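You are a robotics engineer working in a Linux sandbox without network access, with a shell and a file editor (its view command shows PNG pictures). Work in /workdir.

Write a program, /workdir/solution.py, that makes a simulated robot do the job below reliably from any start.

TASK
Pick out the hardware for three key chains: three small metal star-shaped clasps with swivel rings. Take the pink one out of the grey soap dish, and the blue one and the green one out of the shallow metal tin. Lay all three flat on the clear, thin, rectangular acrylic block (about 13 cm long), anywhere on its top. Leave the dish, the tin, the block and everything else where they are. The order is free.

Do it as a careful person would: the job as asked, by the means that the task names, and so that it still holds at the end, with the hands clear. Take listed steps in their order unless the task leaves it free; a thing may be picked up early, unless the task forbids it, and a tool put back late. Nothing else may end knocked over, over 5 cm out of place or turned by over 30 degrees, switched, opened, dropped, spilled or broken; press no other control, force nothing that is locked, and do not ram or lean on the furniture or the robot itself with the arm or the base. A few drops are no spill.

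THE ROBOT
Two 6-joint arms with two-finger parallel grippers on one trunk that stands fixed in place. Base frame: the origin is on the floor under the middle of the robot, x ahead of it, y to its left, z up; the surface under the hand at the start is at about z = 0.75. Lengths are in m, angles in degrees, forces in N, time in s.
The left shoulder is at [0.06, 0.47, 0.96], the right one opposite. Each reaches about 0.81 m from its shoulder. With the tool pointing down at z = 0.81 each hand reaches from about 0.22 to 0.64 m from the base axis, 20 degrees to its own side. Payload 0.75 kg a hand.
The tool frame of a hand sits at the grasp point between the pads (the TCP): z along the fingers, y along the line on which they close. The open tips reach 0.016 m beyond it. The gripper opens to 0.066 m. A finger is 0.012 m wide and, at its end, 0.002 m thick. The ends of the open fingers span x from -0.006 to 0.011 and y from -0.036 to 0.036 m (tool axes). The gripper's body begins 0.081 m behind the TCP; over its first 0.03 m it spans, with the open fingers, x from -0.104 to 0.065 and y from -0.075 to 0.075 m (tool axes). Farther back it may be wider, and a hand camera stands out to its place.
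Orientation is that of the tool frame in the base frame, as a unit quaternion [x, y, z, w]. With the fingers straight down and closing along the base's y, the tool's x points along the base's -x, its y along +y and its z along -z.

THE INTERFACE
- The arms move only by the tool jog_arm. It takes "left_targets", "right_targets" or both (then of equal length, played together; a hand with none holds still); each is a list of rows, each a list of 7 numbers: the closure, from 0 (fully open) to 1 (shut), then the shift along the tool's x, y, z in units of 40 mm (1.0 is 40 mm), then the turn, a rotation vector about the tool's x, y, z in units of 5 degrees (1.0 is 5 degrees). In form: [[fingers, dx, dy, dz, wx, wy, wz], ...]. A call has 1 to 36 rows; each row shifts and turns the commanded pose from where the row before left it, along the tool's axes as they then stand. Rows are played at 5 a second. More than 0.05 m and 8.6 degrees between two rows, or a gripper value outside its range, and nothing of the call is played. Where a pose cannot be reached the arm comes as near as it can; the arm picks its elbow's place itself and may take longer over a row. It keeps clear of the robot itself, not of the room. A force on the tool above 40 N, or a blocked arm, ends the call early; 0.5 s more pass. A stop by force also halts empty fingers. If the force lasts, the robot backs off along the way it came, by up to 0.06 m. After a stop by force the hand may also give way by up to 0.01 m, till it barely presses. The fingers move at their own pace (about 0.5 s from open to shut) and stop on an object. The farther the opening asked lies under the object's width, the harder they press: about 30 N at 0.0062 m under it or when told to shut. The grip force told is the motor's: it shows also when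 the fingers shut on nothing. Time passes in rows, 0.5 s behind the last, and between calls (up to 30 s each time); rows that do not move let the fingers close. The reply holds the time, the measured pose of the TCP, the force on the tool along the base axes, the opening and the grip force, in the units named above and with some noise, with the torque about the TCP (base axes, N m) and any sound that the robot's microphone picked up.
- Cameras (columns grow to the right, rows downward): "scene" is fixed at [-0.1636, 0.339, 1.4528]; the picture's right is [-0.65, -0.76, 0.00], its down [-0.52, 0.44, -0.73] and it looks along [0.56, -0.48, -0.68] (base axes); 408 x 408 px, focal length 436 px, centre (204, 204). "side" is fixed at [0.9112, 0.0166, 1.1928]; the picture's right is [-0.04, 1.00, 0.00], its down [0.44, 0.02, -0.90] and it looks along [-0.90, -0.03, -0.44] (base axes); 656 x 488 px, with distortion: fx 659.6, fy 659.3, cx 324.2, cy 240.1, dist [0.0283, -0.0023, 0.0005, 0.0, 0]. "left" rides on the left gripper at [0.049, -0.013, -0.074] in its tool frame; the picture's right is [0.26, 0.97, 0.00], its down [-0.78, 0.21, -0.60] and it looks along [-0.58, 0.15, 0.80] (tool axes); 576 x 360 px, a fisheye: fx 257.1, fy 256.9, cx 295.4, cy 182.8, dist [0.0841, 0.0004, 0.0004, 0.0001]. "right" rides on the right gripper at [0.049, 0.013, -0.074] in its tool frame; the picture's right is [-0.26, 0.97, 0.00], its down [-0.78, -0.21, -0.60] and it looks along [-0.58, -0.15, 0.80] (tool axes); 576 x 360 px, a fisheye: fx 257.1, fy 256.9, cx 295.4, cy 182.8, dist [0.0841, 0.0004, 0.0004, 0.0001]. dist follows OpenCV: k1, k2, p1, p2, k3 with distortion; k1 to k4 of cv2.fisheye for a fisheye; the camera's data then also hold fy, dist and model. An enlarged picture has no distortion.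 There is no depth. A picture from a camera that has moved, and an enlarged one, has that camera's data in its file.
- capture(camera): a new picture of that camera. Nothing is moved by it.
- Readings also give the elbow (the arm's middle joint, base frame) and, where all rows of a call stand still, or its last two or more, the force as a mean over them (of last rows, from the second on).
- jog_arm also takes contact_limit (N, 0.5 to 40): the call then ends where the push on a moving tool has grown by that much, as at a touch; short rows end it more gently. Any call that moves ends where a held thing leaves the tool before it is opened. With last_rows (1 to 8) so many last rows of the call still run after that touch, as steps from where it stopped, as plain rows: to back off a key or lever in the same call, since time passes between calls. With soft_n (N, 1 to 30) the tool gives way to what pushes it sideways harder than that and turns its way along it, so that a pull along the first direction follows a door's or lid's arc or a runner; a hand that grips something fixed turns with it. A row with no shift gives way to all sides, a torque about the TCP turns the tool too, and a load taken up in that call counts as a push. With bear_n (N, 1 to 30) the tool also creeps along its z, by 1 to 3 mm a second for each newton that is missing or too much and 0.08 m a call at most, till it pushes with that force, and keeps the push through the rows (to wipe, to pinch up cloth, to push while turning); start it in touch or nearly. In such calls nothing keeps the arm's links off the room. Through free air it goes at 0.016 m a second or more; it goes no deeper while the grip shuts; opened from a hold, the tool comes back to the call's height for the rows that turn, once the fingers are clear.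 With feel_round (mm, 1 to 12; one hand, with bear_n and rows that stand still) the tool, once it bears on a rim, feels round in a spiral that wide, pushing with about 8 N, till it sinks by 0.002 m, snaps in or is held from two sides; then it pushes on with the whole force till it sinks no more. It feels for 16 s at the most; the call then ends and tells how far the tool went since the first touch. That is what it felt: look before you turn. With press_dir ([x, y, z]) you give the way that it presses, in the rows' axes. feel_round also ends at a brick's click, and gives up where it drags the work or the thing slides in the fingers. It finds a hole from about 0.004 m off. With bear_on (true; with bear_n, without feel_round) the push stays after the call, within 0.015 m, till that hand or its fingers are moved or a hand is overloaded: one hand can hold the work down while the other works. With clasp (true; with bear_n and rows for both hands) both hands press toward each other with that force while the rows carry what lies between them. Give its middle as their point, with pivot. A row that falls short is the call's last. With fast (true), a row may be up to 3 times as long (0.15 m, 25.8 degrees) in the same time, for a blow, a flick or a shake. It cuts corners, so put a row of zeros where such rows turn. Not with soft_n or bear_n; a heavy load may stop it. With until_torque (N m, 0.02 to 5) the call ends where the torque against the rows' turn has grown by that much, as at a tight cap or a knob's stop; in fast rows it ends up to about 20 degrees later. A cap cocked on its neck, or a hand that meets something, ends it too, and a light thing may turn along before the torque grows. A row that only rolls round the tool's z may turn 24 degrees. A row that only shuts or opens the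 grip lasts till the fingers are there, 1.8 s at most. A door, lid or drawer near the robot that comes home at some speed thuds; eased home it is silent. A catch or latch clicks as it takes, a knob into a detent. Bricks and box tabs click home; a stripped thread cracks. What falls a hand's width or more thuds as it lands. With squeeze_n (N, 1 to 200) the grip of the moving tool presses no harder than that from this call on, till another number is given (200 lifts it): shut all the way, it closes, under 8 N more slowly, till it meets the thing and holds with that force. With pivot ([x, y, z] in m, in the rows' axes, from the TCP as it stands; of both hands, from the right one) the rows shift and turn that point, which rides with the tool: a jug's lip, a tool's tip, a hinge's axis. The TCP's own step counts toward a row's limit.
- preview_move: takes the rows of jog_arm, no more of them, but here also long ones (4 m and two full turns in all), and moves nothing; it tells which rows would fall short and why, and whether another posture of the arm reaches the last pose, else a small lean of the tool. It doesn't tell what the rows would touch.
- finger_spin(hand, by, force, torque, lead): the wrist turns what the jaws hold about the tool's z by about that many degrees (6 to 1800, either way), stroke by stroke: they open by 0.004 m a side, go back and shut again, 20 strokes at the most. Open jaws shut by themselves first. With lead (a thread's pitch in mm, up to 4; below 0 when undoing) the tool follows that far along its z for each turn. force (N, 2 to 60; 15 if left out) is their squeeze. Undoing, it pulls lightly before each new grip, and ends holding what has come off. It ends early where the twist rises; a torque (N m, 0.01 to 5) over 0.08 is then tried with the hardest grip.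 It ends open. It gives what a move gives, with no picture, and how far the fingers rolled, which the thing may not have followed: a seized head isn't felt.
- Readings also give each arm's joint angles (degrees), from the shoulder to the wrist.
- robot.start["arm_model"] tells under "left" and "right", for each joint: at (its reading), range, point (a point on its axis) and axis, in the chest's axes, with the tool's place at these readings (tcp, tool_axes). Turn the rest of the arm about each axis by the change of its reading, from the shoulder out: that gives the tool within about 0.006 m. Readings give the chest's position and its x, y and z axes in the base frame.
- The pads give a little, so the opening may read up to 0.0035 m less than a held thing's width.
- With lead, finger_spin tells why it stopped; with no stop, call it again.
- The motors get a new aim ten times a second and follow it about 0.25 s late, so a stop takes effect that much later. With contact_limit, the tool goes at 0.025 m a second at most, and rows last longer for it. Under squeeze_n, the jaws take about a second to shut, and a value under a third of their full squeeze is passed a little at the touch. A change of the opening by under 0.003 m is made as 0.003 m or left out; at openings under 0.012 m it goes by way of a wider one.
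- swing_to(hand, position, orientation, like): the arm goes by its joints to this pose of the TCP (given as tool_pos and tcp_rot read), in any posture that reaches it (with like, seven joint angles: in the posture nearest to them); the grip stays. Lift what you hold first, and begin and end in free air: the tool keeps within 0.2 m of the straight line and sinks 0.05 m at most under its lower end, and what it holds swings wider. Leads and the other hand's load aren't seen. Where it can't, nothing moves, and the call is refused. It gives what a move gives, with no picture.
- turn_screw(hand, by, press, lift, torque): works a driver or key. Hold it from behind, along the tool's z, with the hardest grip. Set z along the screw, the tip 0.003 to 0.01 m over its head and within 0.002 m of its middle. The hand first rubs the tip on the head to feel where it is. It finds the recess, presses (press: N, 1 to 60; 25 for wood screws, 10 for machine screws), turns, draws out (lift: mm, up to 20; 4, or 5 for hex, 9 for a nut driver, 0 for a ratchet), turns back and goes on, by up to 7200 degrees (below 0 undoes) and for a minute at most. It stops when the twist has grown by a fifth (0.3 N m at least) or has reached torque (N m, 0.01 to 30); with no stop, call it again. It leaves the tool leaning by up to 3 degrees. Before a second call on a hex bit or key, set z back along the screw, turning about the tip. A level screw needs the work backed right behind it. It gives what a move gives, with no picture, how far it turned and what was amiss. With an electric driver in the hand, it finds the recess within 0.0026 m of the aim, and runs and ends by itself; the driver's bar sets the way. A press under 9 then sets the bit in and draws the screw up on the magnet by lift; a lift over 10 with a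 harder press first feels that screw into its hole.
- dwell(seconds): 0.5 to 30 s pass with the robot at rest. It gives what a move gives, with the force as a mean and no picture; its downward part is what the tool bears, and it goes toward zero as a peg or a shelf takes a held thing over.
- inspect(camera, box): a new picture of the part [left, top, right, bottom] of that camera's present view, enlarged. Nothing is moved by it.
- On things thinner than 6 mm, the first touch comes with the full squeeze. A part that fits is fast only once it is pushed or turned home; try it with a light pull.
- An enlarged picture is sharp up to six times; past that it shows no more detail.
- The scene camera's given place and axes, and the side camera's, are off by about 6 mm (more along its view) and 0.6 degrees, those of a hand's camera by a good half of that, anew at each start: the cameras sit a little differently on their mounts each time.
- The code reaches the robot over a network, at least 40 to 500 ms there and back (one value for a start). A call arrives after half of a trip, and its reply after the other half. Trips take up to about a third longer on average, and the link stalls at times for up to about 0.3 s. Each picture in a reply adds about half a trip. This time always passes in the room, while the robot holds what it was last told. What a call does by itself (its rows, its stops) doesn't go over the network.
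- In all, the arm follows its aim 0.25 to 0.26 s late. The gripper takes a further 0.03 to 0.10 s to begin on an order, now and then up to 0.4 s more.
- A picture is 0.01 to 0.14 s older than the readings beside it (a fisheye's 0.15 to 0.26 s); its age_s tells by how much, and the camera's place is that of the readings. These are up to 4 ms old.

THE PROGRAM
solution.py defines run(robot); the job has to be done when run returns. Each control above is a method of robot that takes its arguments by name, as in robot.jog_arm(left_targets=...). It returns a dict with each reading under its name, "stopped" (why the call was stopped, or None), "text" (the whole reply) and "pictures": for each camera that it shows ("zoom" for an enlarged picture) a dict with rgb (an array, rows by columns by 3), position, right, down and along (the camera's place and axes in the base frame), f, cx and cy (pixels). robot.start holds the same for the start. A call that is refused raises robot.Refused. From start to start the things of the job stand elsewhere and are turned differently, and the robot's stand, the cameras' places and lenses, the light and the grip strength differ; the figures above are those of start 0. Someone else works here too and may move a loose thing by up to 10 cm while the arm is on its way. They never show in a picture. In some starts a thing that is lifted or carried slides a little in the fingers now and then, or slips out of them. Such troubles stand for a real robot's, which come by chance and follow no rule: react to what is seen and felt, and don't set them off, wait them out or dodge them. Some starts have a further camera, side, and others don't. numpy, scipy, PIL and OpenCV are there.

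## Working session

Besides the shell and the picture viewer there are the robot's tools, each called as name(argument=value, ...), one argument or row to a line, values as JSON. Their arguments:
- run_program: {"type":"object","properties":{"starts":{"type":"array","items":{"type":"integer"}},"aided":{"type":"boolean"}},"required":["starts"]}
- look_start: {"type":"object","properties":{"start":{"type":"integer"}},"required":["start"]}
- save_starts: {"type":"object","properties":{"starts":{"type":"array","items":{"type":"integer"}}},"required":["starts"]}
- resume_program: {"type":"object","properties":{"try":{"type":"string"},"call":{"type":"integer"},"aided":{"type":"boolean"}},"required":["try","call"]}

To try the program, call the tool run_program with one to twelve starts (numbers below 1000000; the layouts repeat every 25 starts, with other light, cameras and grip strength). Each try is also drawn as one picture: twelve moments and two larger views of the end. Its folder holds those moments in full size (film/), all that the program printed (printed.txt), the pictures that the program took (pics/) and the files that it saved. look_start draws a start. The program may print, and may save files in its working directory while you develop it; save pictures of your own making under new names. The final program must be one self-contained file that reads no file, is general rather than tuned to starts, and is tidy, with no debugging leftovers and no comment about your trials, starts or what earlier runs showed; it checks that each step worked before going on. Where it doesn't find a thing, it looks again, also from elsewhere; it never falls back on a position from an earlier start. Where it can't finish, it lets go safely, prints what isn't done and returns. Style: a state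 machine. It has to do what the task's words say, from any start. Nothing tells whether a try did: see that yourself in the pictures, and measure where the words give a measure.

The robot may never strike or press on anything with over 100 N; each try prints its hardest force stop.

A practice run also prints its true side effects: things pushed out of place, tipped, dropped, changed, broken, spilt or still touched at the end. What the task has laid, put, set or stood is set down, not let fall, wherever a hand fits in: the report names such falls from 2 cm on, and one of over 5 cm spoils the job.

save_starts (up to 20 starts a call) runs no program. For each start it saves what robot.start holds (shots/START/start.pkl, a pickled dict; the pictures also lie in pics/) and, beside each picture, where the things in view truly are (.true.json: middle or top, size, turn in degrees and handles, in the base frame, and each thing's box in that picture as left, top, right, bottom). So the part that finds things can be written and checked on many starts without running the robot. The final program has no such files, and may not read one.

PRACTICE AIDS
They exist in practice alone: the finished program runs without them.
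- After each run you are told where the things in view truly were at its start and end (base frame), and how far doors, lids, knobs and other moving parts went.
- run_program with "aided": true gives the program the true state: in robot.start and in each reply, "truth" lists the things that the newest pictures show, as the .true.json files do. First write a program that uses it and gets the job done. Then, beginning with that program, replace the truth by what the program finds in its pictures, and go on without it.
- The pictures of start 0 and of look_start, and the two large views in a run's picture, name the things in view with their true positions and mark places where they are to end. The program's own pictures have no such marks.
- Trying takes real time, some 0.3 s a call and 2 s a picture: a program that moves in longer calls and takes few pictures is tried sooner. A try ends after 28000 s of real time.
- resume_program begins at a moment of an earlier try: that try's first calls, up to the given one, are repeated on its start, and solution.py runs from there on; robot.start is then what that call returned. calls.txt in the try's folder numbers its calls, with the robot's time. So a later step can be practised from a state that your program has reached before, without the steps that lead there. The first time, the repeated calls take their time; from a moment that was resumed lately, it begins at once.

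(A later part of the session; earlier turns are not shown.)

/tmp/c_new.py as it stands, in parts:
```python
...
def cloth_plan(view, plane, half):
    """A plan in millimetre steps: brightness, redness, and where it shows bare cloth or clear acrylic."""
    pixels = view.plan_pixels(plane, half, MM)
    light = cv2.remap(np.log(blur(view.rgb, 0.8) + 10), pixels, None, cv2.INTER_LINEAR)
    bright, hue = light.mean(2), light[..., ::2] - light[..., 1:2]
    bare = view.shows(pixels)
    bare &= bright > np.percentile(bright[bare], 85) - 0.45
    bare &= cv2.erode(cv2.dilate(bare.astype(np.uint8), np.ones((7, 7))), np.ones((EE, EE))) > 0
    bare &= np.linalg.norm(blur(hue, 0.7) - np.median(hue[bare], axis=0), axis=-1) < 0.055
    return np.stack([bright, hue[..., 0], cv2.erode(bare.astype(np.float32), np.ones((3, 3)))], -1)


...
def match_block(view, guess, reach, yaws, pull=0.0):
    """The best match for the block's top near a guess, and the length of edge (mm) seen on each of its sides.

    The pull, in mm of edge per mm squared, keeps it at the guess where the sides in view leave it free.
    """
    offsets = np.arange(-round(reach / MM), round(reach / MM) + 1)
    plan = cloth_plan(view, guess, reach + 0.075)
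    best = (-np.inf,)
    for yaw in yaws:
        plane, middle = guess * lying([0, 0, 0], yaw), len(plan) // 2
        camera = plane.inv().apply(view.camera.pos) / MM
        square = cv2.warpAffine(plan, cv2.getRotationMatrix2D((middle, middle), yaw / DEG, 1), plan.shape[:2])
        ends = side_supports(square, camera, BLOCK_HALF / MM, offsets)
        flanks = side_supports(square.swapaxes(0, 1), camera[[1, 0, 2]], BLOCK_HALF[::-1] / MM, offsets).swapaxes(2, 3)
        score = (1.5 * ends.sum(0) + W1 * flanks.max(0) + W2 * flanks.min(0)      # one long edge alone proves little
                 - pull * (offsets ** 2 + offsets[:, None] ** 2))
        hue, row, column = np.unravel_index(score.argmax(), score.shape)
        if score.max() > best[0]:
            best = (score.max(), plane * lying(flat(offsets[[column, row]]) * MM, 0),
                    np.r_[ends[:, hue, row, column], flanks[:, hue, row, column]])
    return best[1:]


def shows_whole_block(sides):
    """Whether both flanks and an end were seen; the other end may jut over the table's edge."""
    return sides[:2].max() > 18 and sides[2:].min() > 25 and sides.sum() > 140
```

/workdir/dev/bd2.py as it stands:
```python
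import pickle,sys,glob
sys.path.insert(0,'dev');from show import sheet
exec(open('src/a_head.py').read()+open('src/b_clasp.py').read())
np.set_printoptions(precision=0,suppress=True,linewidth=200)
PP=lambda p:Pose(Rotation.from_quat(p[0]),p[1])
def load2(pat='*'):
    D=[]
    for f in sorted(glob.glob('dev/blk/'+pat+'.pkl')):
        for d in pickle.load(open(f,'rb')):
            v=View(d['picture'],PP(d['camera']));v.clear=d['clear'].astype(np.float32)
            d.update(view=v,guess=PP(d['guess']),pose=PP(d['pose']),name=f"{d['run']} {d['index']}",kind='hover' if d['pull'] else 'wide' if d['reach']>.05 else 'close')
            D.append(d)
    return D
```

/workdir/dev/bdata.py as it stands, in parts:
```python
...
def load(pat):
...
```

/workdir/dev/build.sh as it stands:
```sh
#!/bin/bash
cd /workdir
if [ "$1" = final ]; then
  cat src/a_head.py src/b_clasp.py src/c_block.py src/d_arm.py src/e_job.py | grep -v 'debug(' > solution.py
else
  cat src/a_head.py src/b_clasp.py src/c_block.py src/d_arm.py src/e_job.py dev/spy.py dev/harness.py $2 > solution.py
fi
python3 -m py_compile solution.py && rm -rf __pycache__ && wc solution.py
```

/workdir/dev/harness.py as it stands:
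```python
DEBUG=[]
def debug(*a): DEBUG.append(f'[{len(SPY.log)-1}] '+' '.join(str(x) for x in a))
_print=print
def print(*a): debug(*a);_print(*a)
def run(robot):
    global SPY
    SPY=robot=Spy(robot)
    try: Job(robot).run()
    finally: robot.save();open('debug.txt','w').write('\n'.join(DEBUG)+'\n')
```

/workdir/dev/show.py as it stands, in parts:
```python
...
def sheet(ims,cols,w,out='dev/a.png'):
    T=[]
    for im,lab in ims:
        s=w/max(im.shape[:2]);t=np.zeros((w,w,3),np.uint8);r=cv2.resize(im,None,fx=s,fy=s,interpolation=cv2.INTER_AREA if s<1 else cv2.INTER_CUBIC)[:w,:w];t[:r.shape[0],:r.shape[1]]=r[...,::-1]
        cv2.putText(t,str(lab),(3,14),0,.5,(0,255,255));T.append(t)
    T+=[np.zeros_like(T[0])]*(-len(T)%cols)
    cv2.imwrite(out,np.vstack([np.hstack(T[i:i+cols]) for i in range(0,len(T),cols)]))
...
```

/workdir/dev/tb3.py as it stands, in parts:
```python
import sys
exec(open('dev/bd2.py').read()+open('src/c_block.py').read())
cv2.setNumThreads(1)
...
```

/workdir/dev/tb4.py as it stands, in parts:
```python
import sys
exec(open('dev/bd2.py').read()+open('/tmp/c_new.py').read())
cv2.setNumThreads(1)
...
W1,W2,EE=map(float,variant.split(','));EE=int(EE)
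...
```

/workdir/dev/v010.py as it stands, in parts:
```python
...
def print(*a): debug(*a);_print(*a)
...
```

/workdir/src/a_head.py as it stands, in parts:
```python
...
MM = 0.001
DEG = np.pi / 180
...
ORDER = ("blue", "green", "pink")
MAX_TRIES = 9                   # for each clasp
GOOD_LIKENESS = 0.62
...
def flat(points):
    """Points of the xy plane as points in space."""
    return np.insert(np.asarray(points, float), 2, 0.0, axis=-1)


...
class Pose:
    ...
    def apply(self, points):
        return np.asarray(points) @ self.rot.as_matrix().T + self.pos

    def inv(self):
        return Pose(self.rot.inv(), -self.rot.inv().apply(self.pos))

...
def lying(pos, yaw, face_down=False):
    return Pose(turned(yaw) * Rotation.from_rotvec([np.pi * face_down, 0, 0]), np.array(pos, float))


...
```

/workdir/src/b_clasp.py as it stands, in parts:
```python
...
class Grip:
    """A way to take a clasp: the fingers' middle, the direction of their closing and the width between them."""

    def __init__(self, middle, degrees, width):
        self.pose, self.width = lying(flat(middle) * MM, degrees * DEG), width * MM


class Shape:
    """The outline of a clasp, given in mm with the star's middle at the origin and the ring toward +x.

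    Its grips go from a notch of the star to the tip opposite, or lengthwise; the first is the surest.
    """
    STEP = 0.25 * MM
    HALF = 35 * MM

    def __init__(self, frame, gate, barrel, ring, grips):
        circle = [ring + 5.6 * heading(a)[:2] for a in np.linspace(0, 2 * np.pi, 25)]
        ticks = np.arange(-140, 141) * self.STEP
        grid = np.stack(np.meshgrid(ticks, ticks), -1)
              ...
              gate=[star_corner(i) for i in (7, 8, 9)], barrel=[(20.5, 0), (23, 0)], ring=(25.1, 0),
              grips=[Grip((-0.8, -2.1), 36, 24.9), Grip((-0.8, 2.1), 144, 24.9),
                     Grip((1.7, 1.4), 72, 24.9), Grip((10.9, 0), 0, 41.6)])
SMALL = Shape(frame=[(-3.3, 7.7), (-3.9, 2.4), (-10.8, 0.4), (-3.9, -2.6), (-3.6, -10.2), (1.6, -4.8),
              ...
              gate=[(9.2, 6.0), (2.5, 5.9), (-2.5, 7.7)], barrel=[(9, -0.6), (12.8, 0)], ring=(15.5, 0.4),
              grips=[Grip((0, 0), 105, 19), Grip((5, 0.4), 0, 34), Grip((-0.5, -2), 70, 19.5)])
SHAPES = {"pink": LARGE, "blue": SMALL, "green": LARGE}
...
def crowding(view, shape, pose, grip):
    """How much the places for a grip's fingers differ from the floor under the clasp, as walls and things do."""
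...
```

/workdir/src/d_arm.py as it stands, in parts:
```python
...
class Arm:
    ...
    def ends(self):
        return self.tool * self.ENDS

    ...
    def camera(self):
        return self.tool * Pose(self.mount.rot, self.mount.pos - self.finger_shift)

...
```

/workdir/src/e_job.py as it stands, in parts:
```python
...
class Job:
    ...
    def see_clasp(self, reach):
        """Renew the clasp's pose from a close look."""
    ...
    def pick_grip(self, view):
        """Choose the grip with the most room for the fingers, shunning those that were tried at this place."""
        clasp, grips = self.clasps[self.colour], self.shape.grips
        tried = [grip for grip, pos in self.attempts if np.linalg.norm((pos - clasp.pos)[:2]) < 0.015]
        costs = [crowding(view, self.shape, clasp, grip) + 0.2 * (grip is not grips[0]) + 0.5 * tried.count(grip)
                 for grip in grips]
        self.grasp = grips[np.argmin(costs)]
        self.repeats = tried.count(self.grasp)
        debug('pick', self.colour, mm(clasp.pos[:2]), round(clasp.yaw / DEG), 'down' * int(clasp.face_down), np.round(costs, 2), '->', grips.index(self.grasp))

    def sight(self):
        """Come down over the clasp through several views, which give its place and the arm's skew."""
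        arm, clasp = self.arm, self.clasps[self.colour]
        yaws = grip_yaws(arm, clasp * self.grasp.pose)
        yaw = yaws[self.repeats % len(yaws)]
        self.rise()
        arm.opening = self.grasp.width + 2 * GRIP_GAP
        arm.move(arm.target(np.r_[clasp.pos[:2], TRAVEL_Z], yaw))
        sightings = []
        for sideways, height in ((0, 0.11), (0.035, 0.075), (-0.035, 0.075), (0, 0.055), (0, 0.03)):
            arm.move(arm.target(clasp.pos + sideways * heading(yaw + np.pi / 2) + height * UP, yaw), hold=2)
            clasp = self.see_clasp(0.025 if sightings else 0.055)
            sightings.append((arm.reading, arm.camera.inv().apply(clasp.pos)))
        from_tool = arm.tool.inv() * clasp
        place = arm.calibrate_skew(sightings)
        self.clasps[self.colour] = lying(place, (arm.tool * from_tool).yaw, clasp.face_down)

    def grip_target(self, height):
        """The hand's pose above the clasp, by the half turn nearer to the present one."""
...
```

```bash
cd /workdir; python3 - <<'E'
s=open('/tmp/c_new.py').read()
s=s.replace("""    bare &= cv2.erode(cv2.dilate(bare.astype(np.uint8), np.ones((7, 7))), np.ones((EE, EE))) > 0
""","""    bare &= cv2.erode(cv2.dilate(bare.astype(np.uint8), np.ones((7, 7))), np.ones((13, 13))) > 0    # off wide shadows
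""")
s=s.replace("""        score = (1.5 * ends.sum(0) + W1 * flanks.max(0) + W2 * flanks.min(0)      # one long edge alone proves little
                 - pull * (offsets ** 2 + offsets[:, None] ** 2))
""","""        score = 1.5 * ends.sum(0) + 0.8 * flanks.sum(0) + 0.4 * flanks.min(0)      # one long edge alone proves little
        score -= pull * (offsets ** 2 + offsets[:, None] ** 2)
""")
s=s.replace("sides[:2].max() > 18","sides[:2].max() > 15")
open('src/c_block.py','w').write(s)

s=open('src/e_job.py').read()
s=s.replace("""            clasp = self.see_clasp(0.025 if sightings else 0.055)
            sightings.append((arm.reading, arm.camera.inv().apply(clasp.pos)))
""","""            try:
                clasp = self.see_clasp(0.025 if sightings else 0.055)
                sightings.append((arm.reading, arm.camera.inv().apply(clasp.pos)))
            except Trouble:
                if not sideways:        # from the side, a wall may hide it
                    raise
""")
open('src/e_job.py','w').write(s)
s=open('src/a_head.py').read()
s=s.replace("MAX_TRIES = 9                   #","MAX_TRIES = 12                  #")
open('src/a_head.py','w').write(s)
E
sed -i "s#/tmp/c_new.py#src/c_block.py#" dev/tb4.py; python3 dev/tb4.py 0.8,1.2,13 | cut -c1-400; ls shots; du -sh shots
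```

```text
== 0.8,1.2,13 64 46 moved [('011_start4 168', array([-4.,  2.])), ('011_start4 170', array([-4.,  1.])), ('011_start4 226', array([ 1., -5.])), ('011_start4 275', array([-6., -1.])), ('013_start8 412', array([0., 4.])), ('011_start4 65', array([-4., -1.])), ('011_start4 135', array([ 3., -3.])), ('015_start2 302', array([-6., -1.]))]
 T 135 [ 0. 37. 55. 43.] 015_start33 708 [-0. -1.]
 T 151 [ 0. 36. 59. 56.] 015_start33 668 [-2.  0.]
 T 157 [ 0. 37. 72. 48.] 015_start33 763 [0. 0.]
 T 167 [ 0. 37. 87. 43.] 015_start33 736 [0. 0.]
 min flank [43, 43, 46, 48, 48] min end [15, 21, 23, 25, 26] hover [69, 102, 107, 111, 138]
 Tscore [151, 169, 171, 177, 197, 198, 200, 205, 208, 211, 212, 214]
 F 161 [ 48.  -0. 101.   7.] 015_start33 130 [45. 59.]
 F 158 [ 42.  -1. 130.  -5.] 011_start4 22 [ 54. 109.]
 F 143 [ 35.   1. 107.   3.] 015_start2 638 [66. 78.]
 F 140 [39.  5. 82.  6.] 013_start1 102 [ 42. 106.]
 F 139 [ 49. -15.  46.  42.] 015_start33 662 [-30. -95.]
 F 137 [ 3. 41. 77.  8.] 015_start33 32 [ 5. 96.]
0
1
10
11
2
3
4
5
6
7
8
9
47M	shots
```

save_starts(
  starts=[50,51,52,53,54,55,56,57,58,59,60,61,75,76,77,78,79,80,81,82],
)

```text
shots/50: start.pkl, pics/000_scene.true.json, pics/000_right.true.json, pics/000_left.true.json, pics/000_side.true.json
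shots/51: start.pkl, pics/000_scene.true.json, pics/000_right.true.json, pics/000_left.true.json, pics/000_side.true.json
shots/52: start.pkl, pics/000_scene.true.json, pics/000_right.true.json, pics/000_left.true.json, pics/000_side.true.json
shots/53: start.pkl, pics/000_scene.true.json, pics/000_right.true.json, pics/000_left.true.json, pics/000_side.true.json
shots/54: start.pkl, pics/000_scene.true.json, pics/000_right.true.json, pics/000_left.true.json, pics/000_side.true.json
shots/55: start.pkl, pics/000_scene.true.json, pics/000_right.true.json, pics/000_left.true.json, pics/000_side.true.json
shots/56: start.pkl, pics/000_scene.true.json, pics/000_right.true.json, pics/000_left.true.json, pics/000_side.true.json
shots/57: start.pkl, pics/000_scene.true.json, pics/000_right.true.json, pics/000_left.true.json, pics/000_side.true.json
shots/58: start.pkl, pics/000_scene.true.json, pics/000_right.true.json, pics/000_left.true.json, pics/000_side.true.json
shots/59: start.pkl, pics/000_scene.true.json, pics/000_right.true.json, pics/000_left.true.json, pics/000_side.true.json
shots/60: start.pkl, pics/000_scene.true.json, pics/000_right.true.json, pics/000_left.true.json, pics/000_side.true.json
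shots/61: start.pkl, pics/000_scene.true.json, pics/000_right.true.json, pics/000_left.true.json, pics/000_side.true.json
shots/75: start.pkl, pics/000_scene.true.json, pics/000_right.true.json, pics/000_left.true.json, pics/000_side.true.json
shots/76: start.pkl, pics/000_scene.true.json, pics/000_right.true.json, pics/000_left.true.json, pics/000_side.true.json
shots/77: start.pkl, pics/000_scene.true.json, pics/000_right.true.json, pics/000_left.true.json, pics/000_side.true.json
shots/78: start.pkl, pics/000_scene.true.json, pics/000_right.true.json, pics/000_left.true.json, pics/000_side.true.json
shots/79: start.pkl, pics/000_scene.true.json, pics/000_right.true.json, pics/000_left.true.json, pics/000_side.true.json
shots/80: start.pkl, pics/000_scene.true.json, pics/000_right.true.json, pics/000_left.true.json, pics/000_side.true.json
shots/81: start.pkl, pics/000_scene.true.json, pics/000_right.true.json, pics/000_left.true.json, pics/000_side.true.json
shots/82: start.pkl, pics/000_scene.true.json, pics/000_right.true.json, pics/000_left.true.json, pics/000_side.true.json
```

save_starts(
  starts=[83,84,85,86,100,101,102,103,104,105,106,107,108,109,110,111,125,126,127,128],
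)

```text
shots/83: start.pkl, pics/000_scene.true.json, pics/000_right.true.json, pics/000_left.true.json, pics/000_side.true.json
shots/84: start.pkl, pics/000_scene.true.json, pics/000_right.true.json, pics/000_left.true.json, pics/000_side.true.json
shots/85: start.pkl, pics/000_scene.true.json, pics/000_right.true.json, pics/000_left.true.json, pics/000_side.true.json
shots/86: start.pkl, pics/000_scene.true.json, pics/000_right.true.json, pics/000_left.true.json, pics/000_side.true.json
shots/100: start.pkl, pics/000_scene.true.json, pics/000_right.true.json, pics/000_left.true.json, pics/000_side.true.json
shots/101: start.pkl, pics/000_scene.true.json, pics/000_right.true.json, pics/000_left.true.json, pics/000_side.true.json
shots/102: start.pkl, pics/000_scene.true.json, pics/000_right.true.json, pics/000_left.true.json, pics/000_side.true.json
shots/103: start.pkl, pics/000_scene.true.json, pics/000_right.true.json, pics/000_left.true.json, pics/000_side.true.json
shots/104: start.pkl, pics/000_scene.true.json, pics/000_right.true.json, pics/000_left.true.json, pics/000_side.true.json
shots/105: start.pkl, pics/000_scene.true.json, pics/000_right.true.json, pics/000_left.true.json, pics/000_side.true.json
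shots/106: start.pkl, pics/000_scene.true.json, pics/000_right.true.json, pics/000_left.true.json, pics/000_side.true.json
shots/107: start.pkl, pics/000_scene.true.json, pics/000_right.true.json, pics/000_left.true.json, pics/000_side.true.json
shots/108: start.pkl, pics/000_scene.true.json, pics/000_right.true.json, pics/000_left.true.json, pics/000_side.true.json
shots/109: start.pkl, pics/000_scene.true.json, pics/000_right.true.json, pics/000_left.true.json, pics/000_side.true.json
shots/110: start.pkl, pics/000_scene.true.json, pics/000_right.true.json, pics/000_left.true.json, pics/000_side.true.json
shots/111: start.pkl, pics/000_scene.true.json, pics/000_right.true.json, pics/000_left.true.json, pics/000_side.true.json
shots/125: start.pkl, pics/000_scene.true.json, pics/000_right.true.json, pics/000_left.true.json, pics/000_side.true.json
shots/126: start.pkl, pics/000_scene.true.json, pics/000_right.true.json, pics/000_left.true.json, pics/000_side.true.json
shots/127: start.pkl, pics/000_scene.true.json, pics/000_right.true.json, pics/000_left.true.json, pics/000_side.true.json
shots/128: start.pkl, pics/000_scene.true.json, pics/000_right.true.json, pics/000_left.true.json, pics/000_side.true.json
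```

save_starts(
  starts=[129,130,131,132,133,134,135,136,150,151,152,153,154,155,156,157,158,159,160,161],
)

```text
shots/129: start.pkl, pics/000_scene.true.json, pics/000_right.true.json, pics/000_left.true.json, pics/000_side.true.json
shots/130: start.pkl, pics/000_scene.true.json, pics/000_right.true.json, pics/000_left.true.json, pics/000_side.true.json
shots/131: start.pkl, pics/000_scene.true.json, pics/000_right.true.json, pics/000_left.true.json, pics/000_side.true.json
shots/132: start.pkl, pics/000_scene.true.json, pics/000_right.true.json, pics/000_left.true.json, pics/000_side.true.json
shots/133: start.pkl, pics/000_scene.true.json, pics/000_right.true.json, pics/000_left.true.json, pics/000_side.true.json
shots/134: start.pkl, pics/000_scene.true.json, pics/000_right.true.json, pics/000_left.true.json, pics/000_side.true.json
shots/135: start.pkl, pics/000_scene.true.json, pics/000_right.true.json, pics/000_left.true.json, pics/000_side.true.json
shots/136: start.pkl, pics/000_scene.true.json, pics/000_right.true.json, pics/000_left.true.json, pics/000_side.true.json
shots/150: start.pkl, pics/000_scene.true.json, pics/000_right.true.json, pics/000_left.true.json, pics/000_side.true.json
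shots/151: start.pkl, pics/000_scene.true.json, pics/000_right.true.json, pics/000_left.true.json, pics/000_side.true.json
shots/152: start.pkl, pics/000_scene.true.json, pics/000_right.true.json, pics/000_left.true.json, pics/000_side.true.json
shots/153: start.pkl, pics/000_scene.true.json, pics/000_right.true.json, pics/000_left.true.json, pics/000_side.true.json
shots/154: start.pkl, pics/000_scene.true.json, pics/000_right.true.json, pics/000_left.true.json, pics/000_side.true.json
shots/155: start.pkl, pics/000_scene.true.json, pics/000_right.true.json, pics/000_left.true.json, pics/000_side.true.json
shots/156: start.pkl, pics/000_scene.true.json, pics/000_right.true.json, pics/000_left.true.json, pics/000_side.true.json
shots/157: start.pkl, pics/000_scene.true.json, pics/000_right.true.json, pics/000_left.true.json, pics/000_side.true.json
shots/158: start.pkl, pics/000_scene.true.json, pics/000_right.true.json, pics/000_left.true.json, pics/000_side.true.json
shots/159: start.pkl, pics/000_scene.true.json, pics/000_right.true.json, pics/000_left.true.json, pics/000_side.true.json
shots/160: start.pkl, pics/000_scene.true.json, pics/000_right.true.json, pics/000_left.true.json, pics/000_side.true.json
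shots/161: start.pkl, pics/000_scene.true.json, pics/000_right.true.json, pics/000_left.true.json, pics/000_side.true.json
```

```bash
cd /workdir; cat > dev/expo.py <<'E'
import pickle,glob,numpy as np,cv2,sys
sys.path.insert(0,'dev');from show import sheet
R=[]
for f in glob.glob('shots/*/start.pkl'):
    s=pickle.load(open(f,'rb'));n=int(f.split('/')[1])
    for side in('left','right'):
        im=s['pictures'][side]['rgb'];c=im[60:330,100:476].astype(np.float32);g=c.mean(2)
        m=(g>np.percentile(g,65))&(g<=np.percentile(g,92));col=np.median(c[m],0)
        noise=np.median(np.abs((g-cv2.GaussianBlur(g,(0,0),1))[m]))
        R.append(dict(n=n,side=side,level=col.mean(),col=col,sat=(c.max(2)>=252).mean(),noise=noise/col.mean()*100,rg=np.log(col[0]/col[1]),bg=np.log(col[2]/col[1]),im=im))
ims=[]
for k,sg in(('level',1),('level',-1),('sat',-1),('noise',-1),('rg',1),('rg',-1),('bg',1),('bg',-1)):
    T=sorted(R,key=lambda r:sg*r[k])[:6];print(k,sg,[(r['n'],r['side'][0],round(float(r[k]),2)) for r in T])
    ims+=[(r['im'][:,108:468],f"{k} {r['n']}{r['side'][0]}") for r in T[:2]]
print([(r['n'],r['side'][0],round(float(r['level'])),round(float(r['sat']),2),round(float(r['noise']),2)) for r in R if r['n'] in(4,8)])
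sheet(ims,4,300)
E
python3 dev/expo.py
```

```text
level 1 [(82, 'r', 142.33), (79, 'r', 143.33), (132, 'r', 146.0), (159, 'r', 147.33), (104, 'r', 147.33), (76, 'r', 148.33)]
level -1 [(4, 'l', 250.67), (58, 'l', 249.0), (52, 'l', 243.33), (100, 'l', 242.67), (160, 'r', 242.0), (102, 'l', 239.33)]
sat -1 [(4, 'l', 0.4), (58, 'l', 0.34), (100, 'l', 0.34), (160, 'r', 0.23), (52, 'l', 0.2), (102, 'l', 0.2)]
noise -1 [(159, 'r', 0.76), (154, 'l', 0.75), (76, 'r', 0.7), (8, 'r', 0.67), (3, 'r', 0.64), (75, 'r', 0.64)]
rg 1 [(157, 'l', -0.04), (54, 'l', -0.02), (130, 'l', -0.02), (83, 'l', -0.02), (7, 'r', -0.01), (76, 'l', 0.0)]
rg -1 [(158, 'r', 0.16), (8, 'l', 0.14), (159, 'r', 0.13), (104, 'l', 0.13), (86, 'r', 0.13), (100, 'r', 0.13)]
bg 1 [(8, 'l', -0.14), (128, 'r', -0.14), (55, 'l', -0.14), (127, 'r', -0.13), (55, 'r', -0.13), (150, 'l', -0.13)]
bg -1 [(51, 'l', 0.02), (7, 'r', 0.02), (126, 'l', 0.0), (108, 'r', 0.0), (7, 'l', -0.01), (83, 'l', -0.01)]
[(8, 'l', 180, 0.0, 0.45), (8, 'r', 176, 0.0, 0.67), (4, 'l', 251, 0.4, 0.15), (4, 'r', 185, 0.0, 0.39)]
```

View /workdir/dev/a.png

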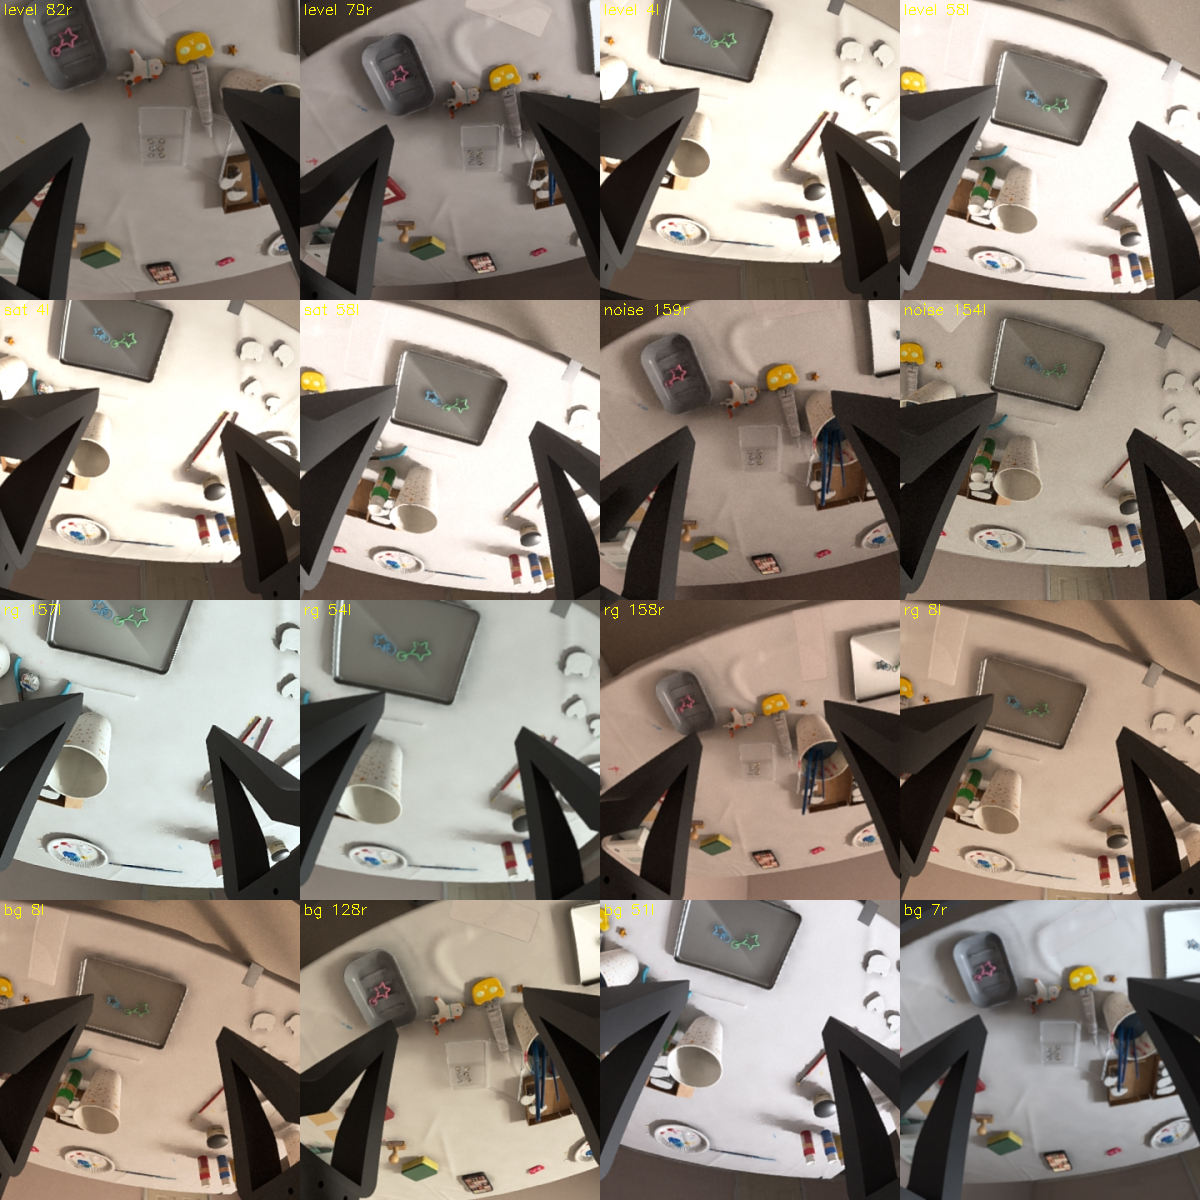

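```bash
cd /workdir; python3 - <<'E'
s=open('src/b_clasp.py').read()
s=s.replace('''    """A way to take a clasp: the fingers' middle, the direction of their closing and the width between them."""

    def __init__(self, middle, degrees, width):
        self.pose, self.width = lying(flat(middle) * MM, degrees * DEG), width * MM
''','''    """A way to take a clasp: the fingers' middle, the direction of their closing and the width between them."""

    def __init__(self, middle, degrees, width, risk=0.0):
        self.pose, self.width, self.risk = lying(flat(middle) * MM, degrees * DEG), width * MM, risk
''')
s=s.replace('''grips=[Grip((-0.8, -2.1), 36, 24.9), Grip((-0.8, 2.1), 144, 24.9),
                     Grip((1.7, 1.4), 72, 24.9), Grip((10.9, 0), 0, 41.6)])''','''grips=[Grip((-0.8, -2.1), 36, 24.9), Grip((-0.8, 2.1), 144, 24.9, risk=0.2),
                     Grip((1.7, 1.4), 72, 24.9, risk=0.2), Grip((10.9, 0), 0, 41.6, risk=0.4)])''')
s=s.replace('''grips=[Grip((0, 0), 105, 19), Grip((5, 0.4), 0, 34), Grip((-0.5, -2), 70, 19.5)])''','''grips=[Grip((0, 0), 105, 19), Grip((-0.5, -2), 70, 19.5, risk=0.2), Grip((5, 0.4), 0, 34, risk=0.4)])''')
s=s.replace("Its grips go from a notch of the star to the tip opposite, or lengthwise; the first is the surest.","Its grips go from a notch of the star to the tip opposite, or lengthwise.")
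open('src/b_clasp.py','w').write(s)
s=open('src/e_job.py').read()
s=s.replace('''        costs = [crowding(view, self.shape, clasp, grip) + 0.2 * (grip is not grips[0]) + 0.5 * tried.count(grip)
                 for grip in grips]
''','''        costs = [crowding(view, self.shape, clasp, grip) + grip.risk + 0.5 * tried.count(grip) for grip in grips]
''')
open('src/e_job.py','w').write(s)
E
dev/build.sh; df -h /workdir | tail -1
```

```text
 1095  6127 52228 solution.py
/dev/vda        252G  7.4G   74G  10% /
```

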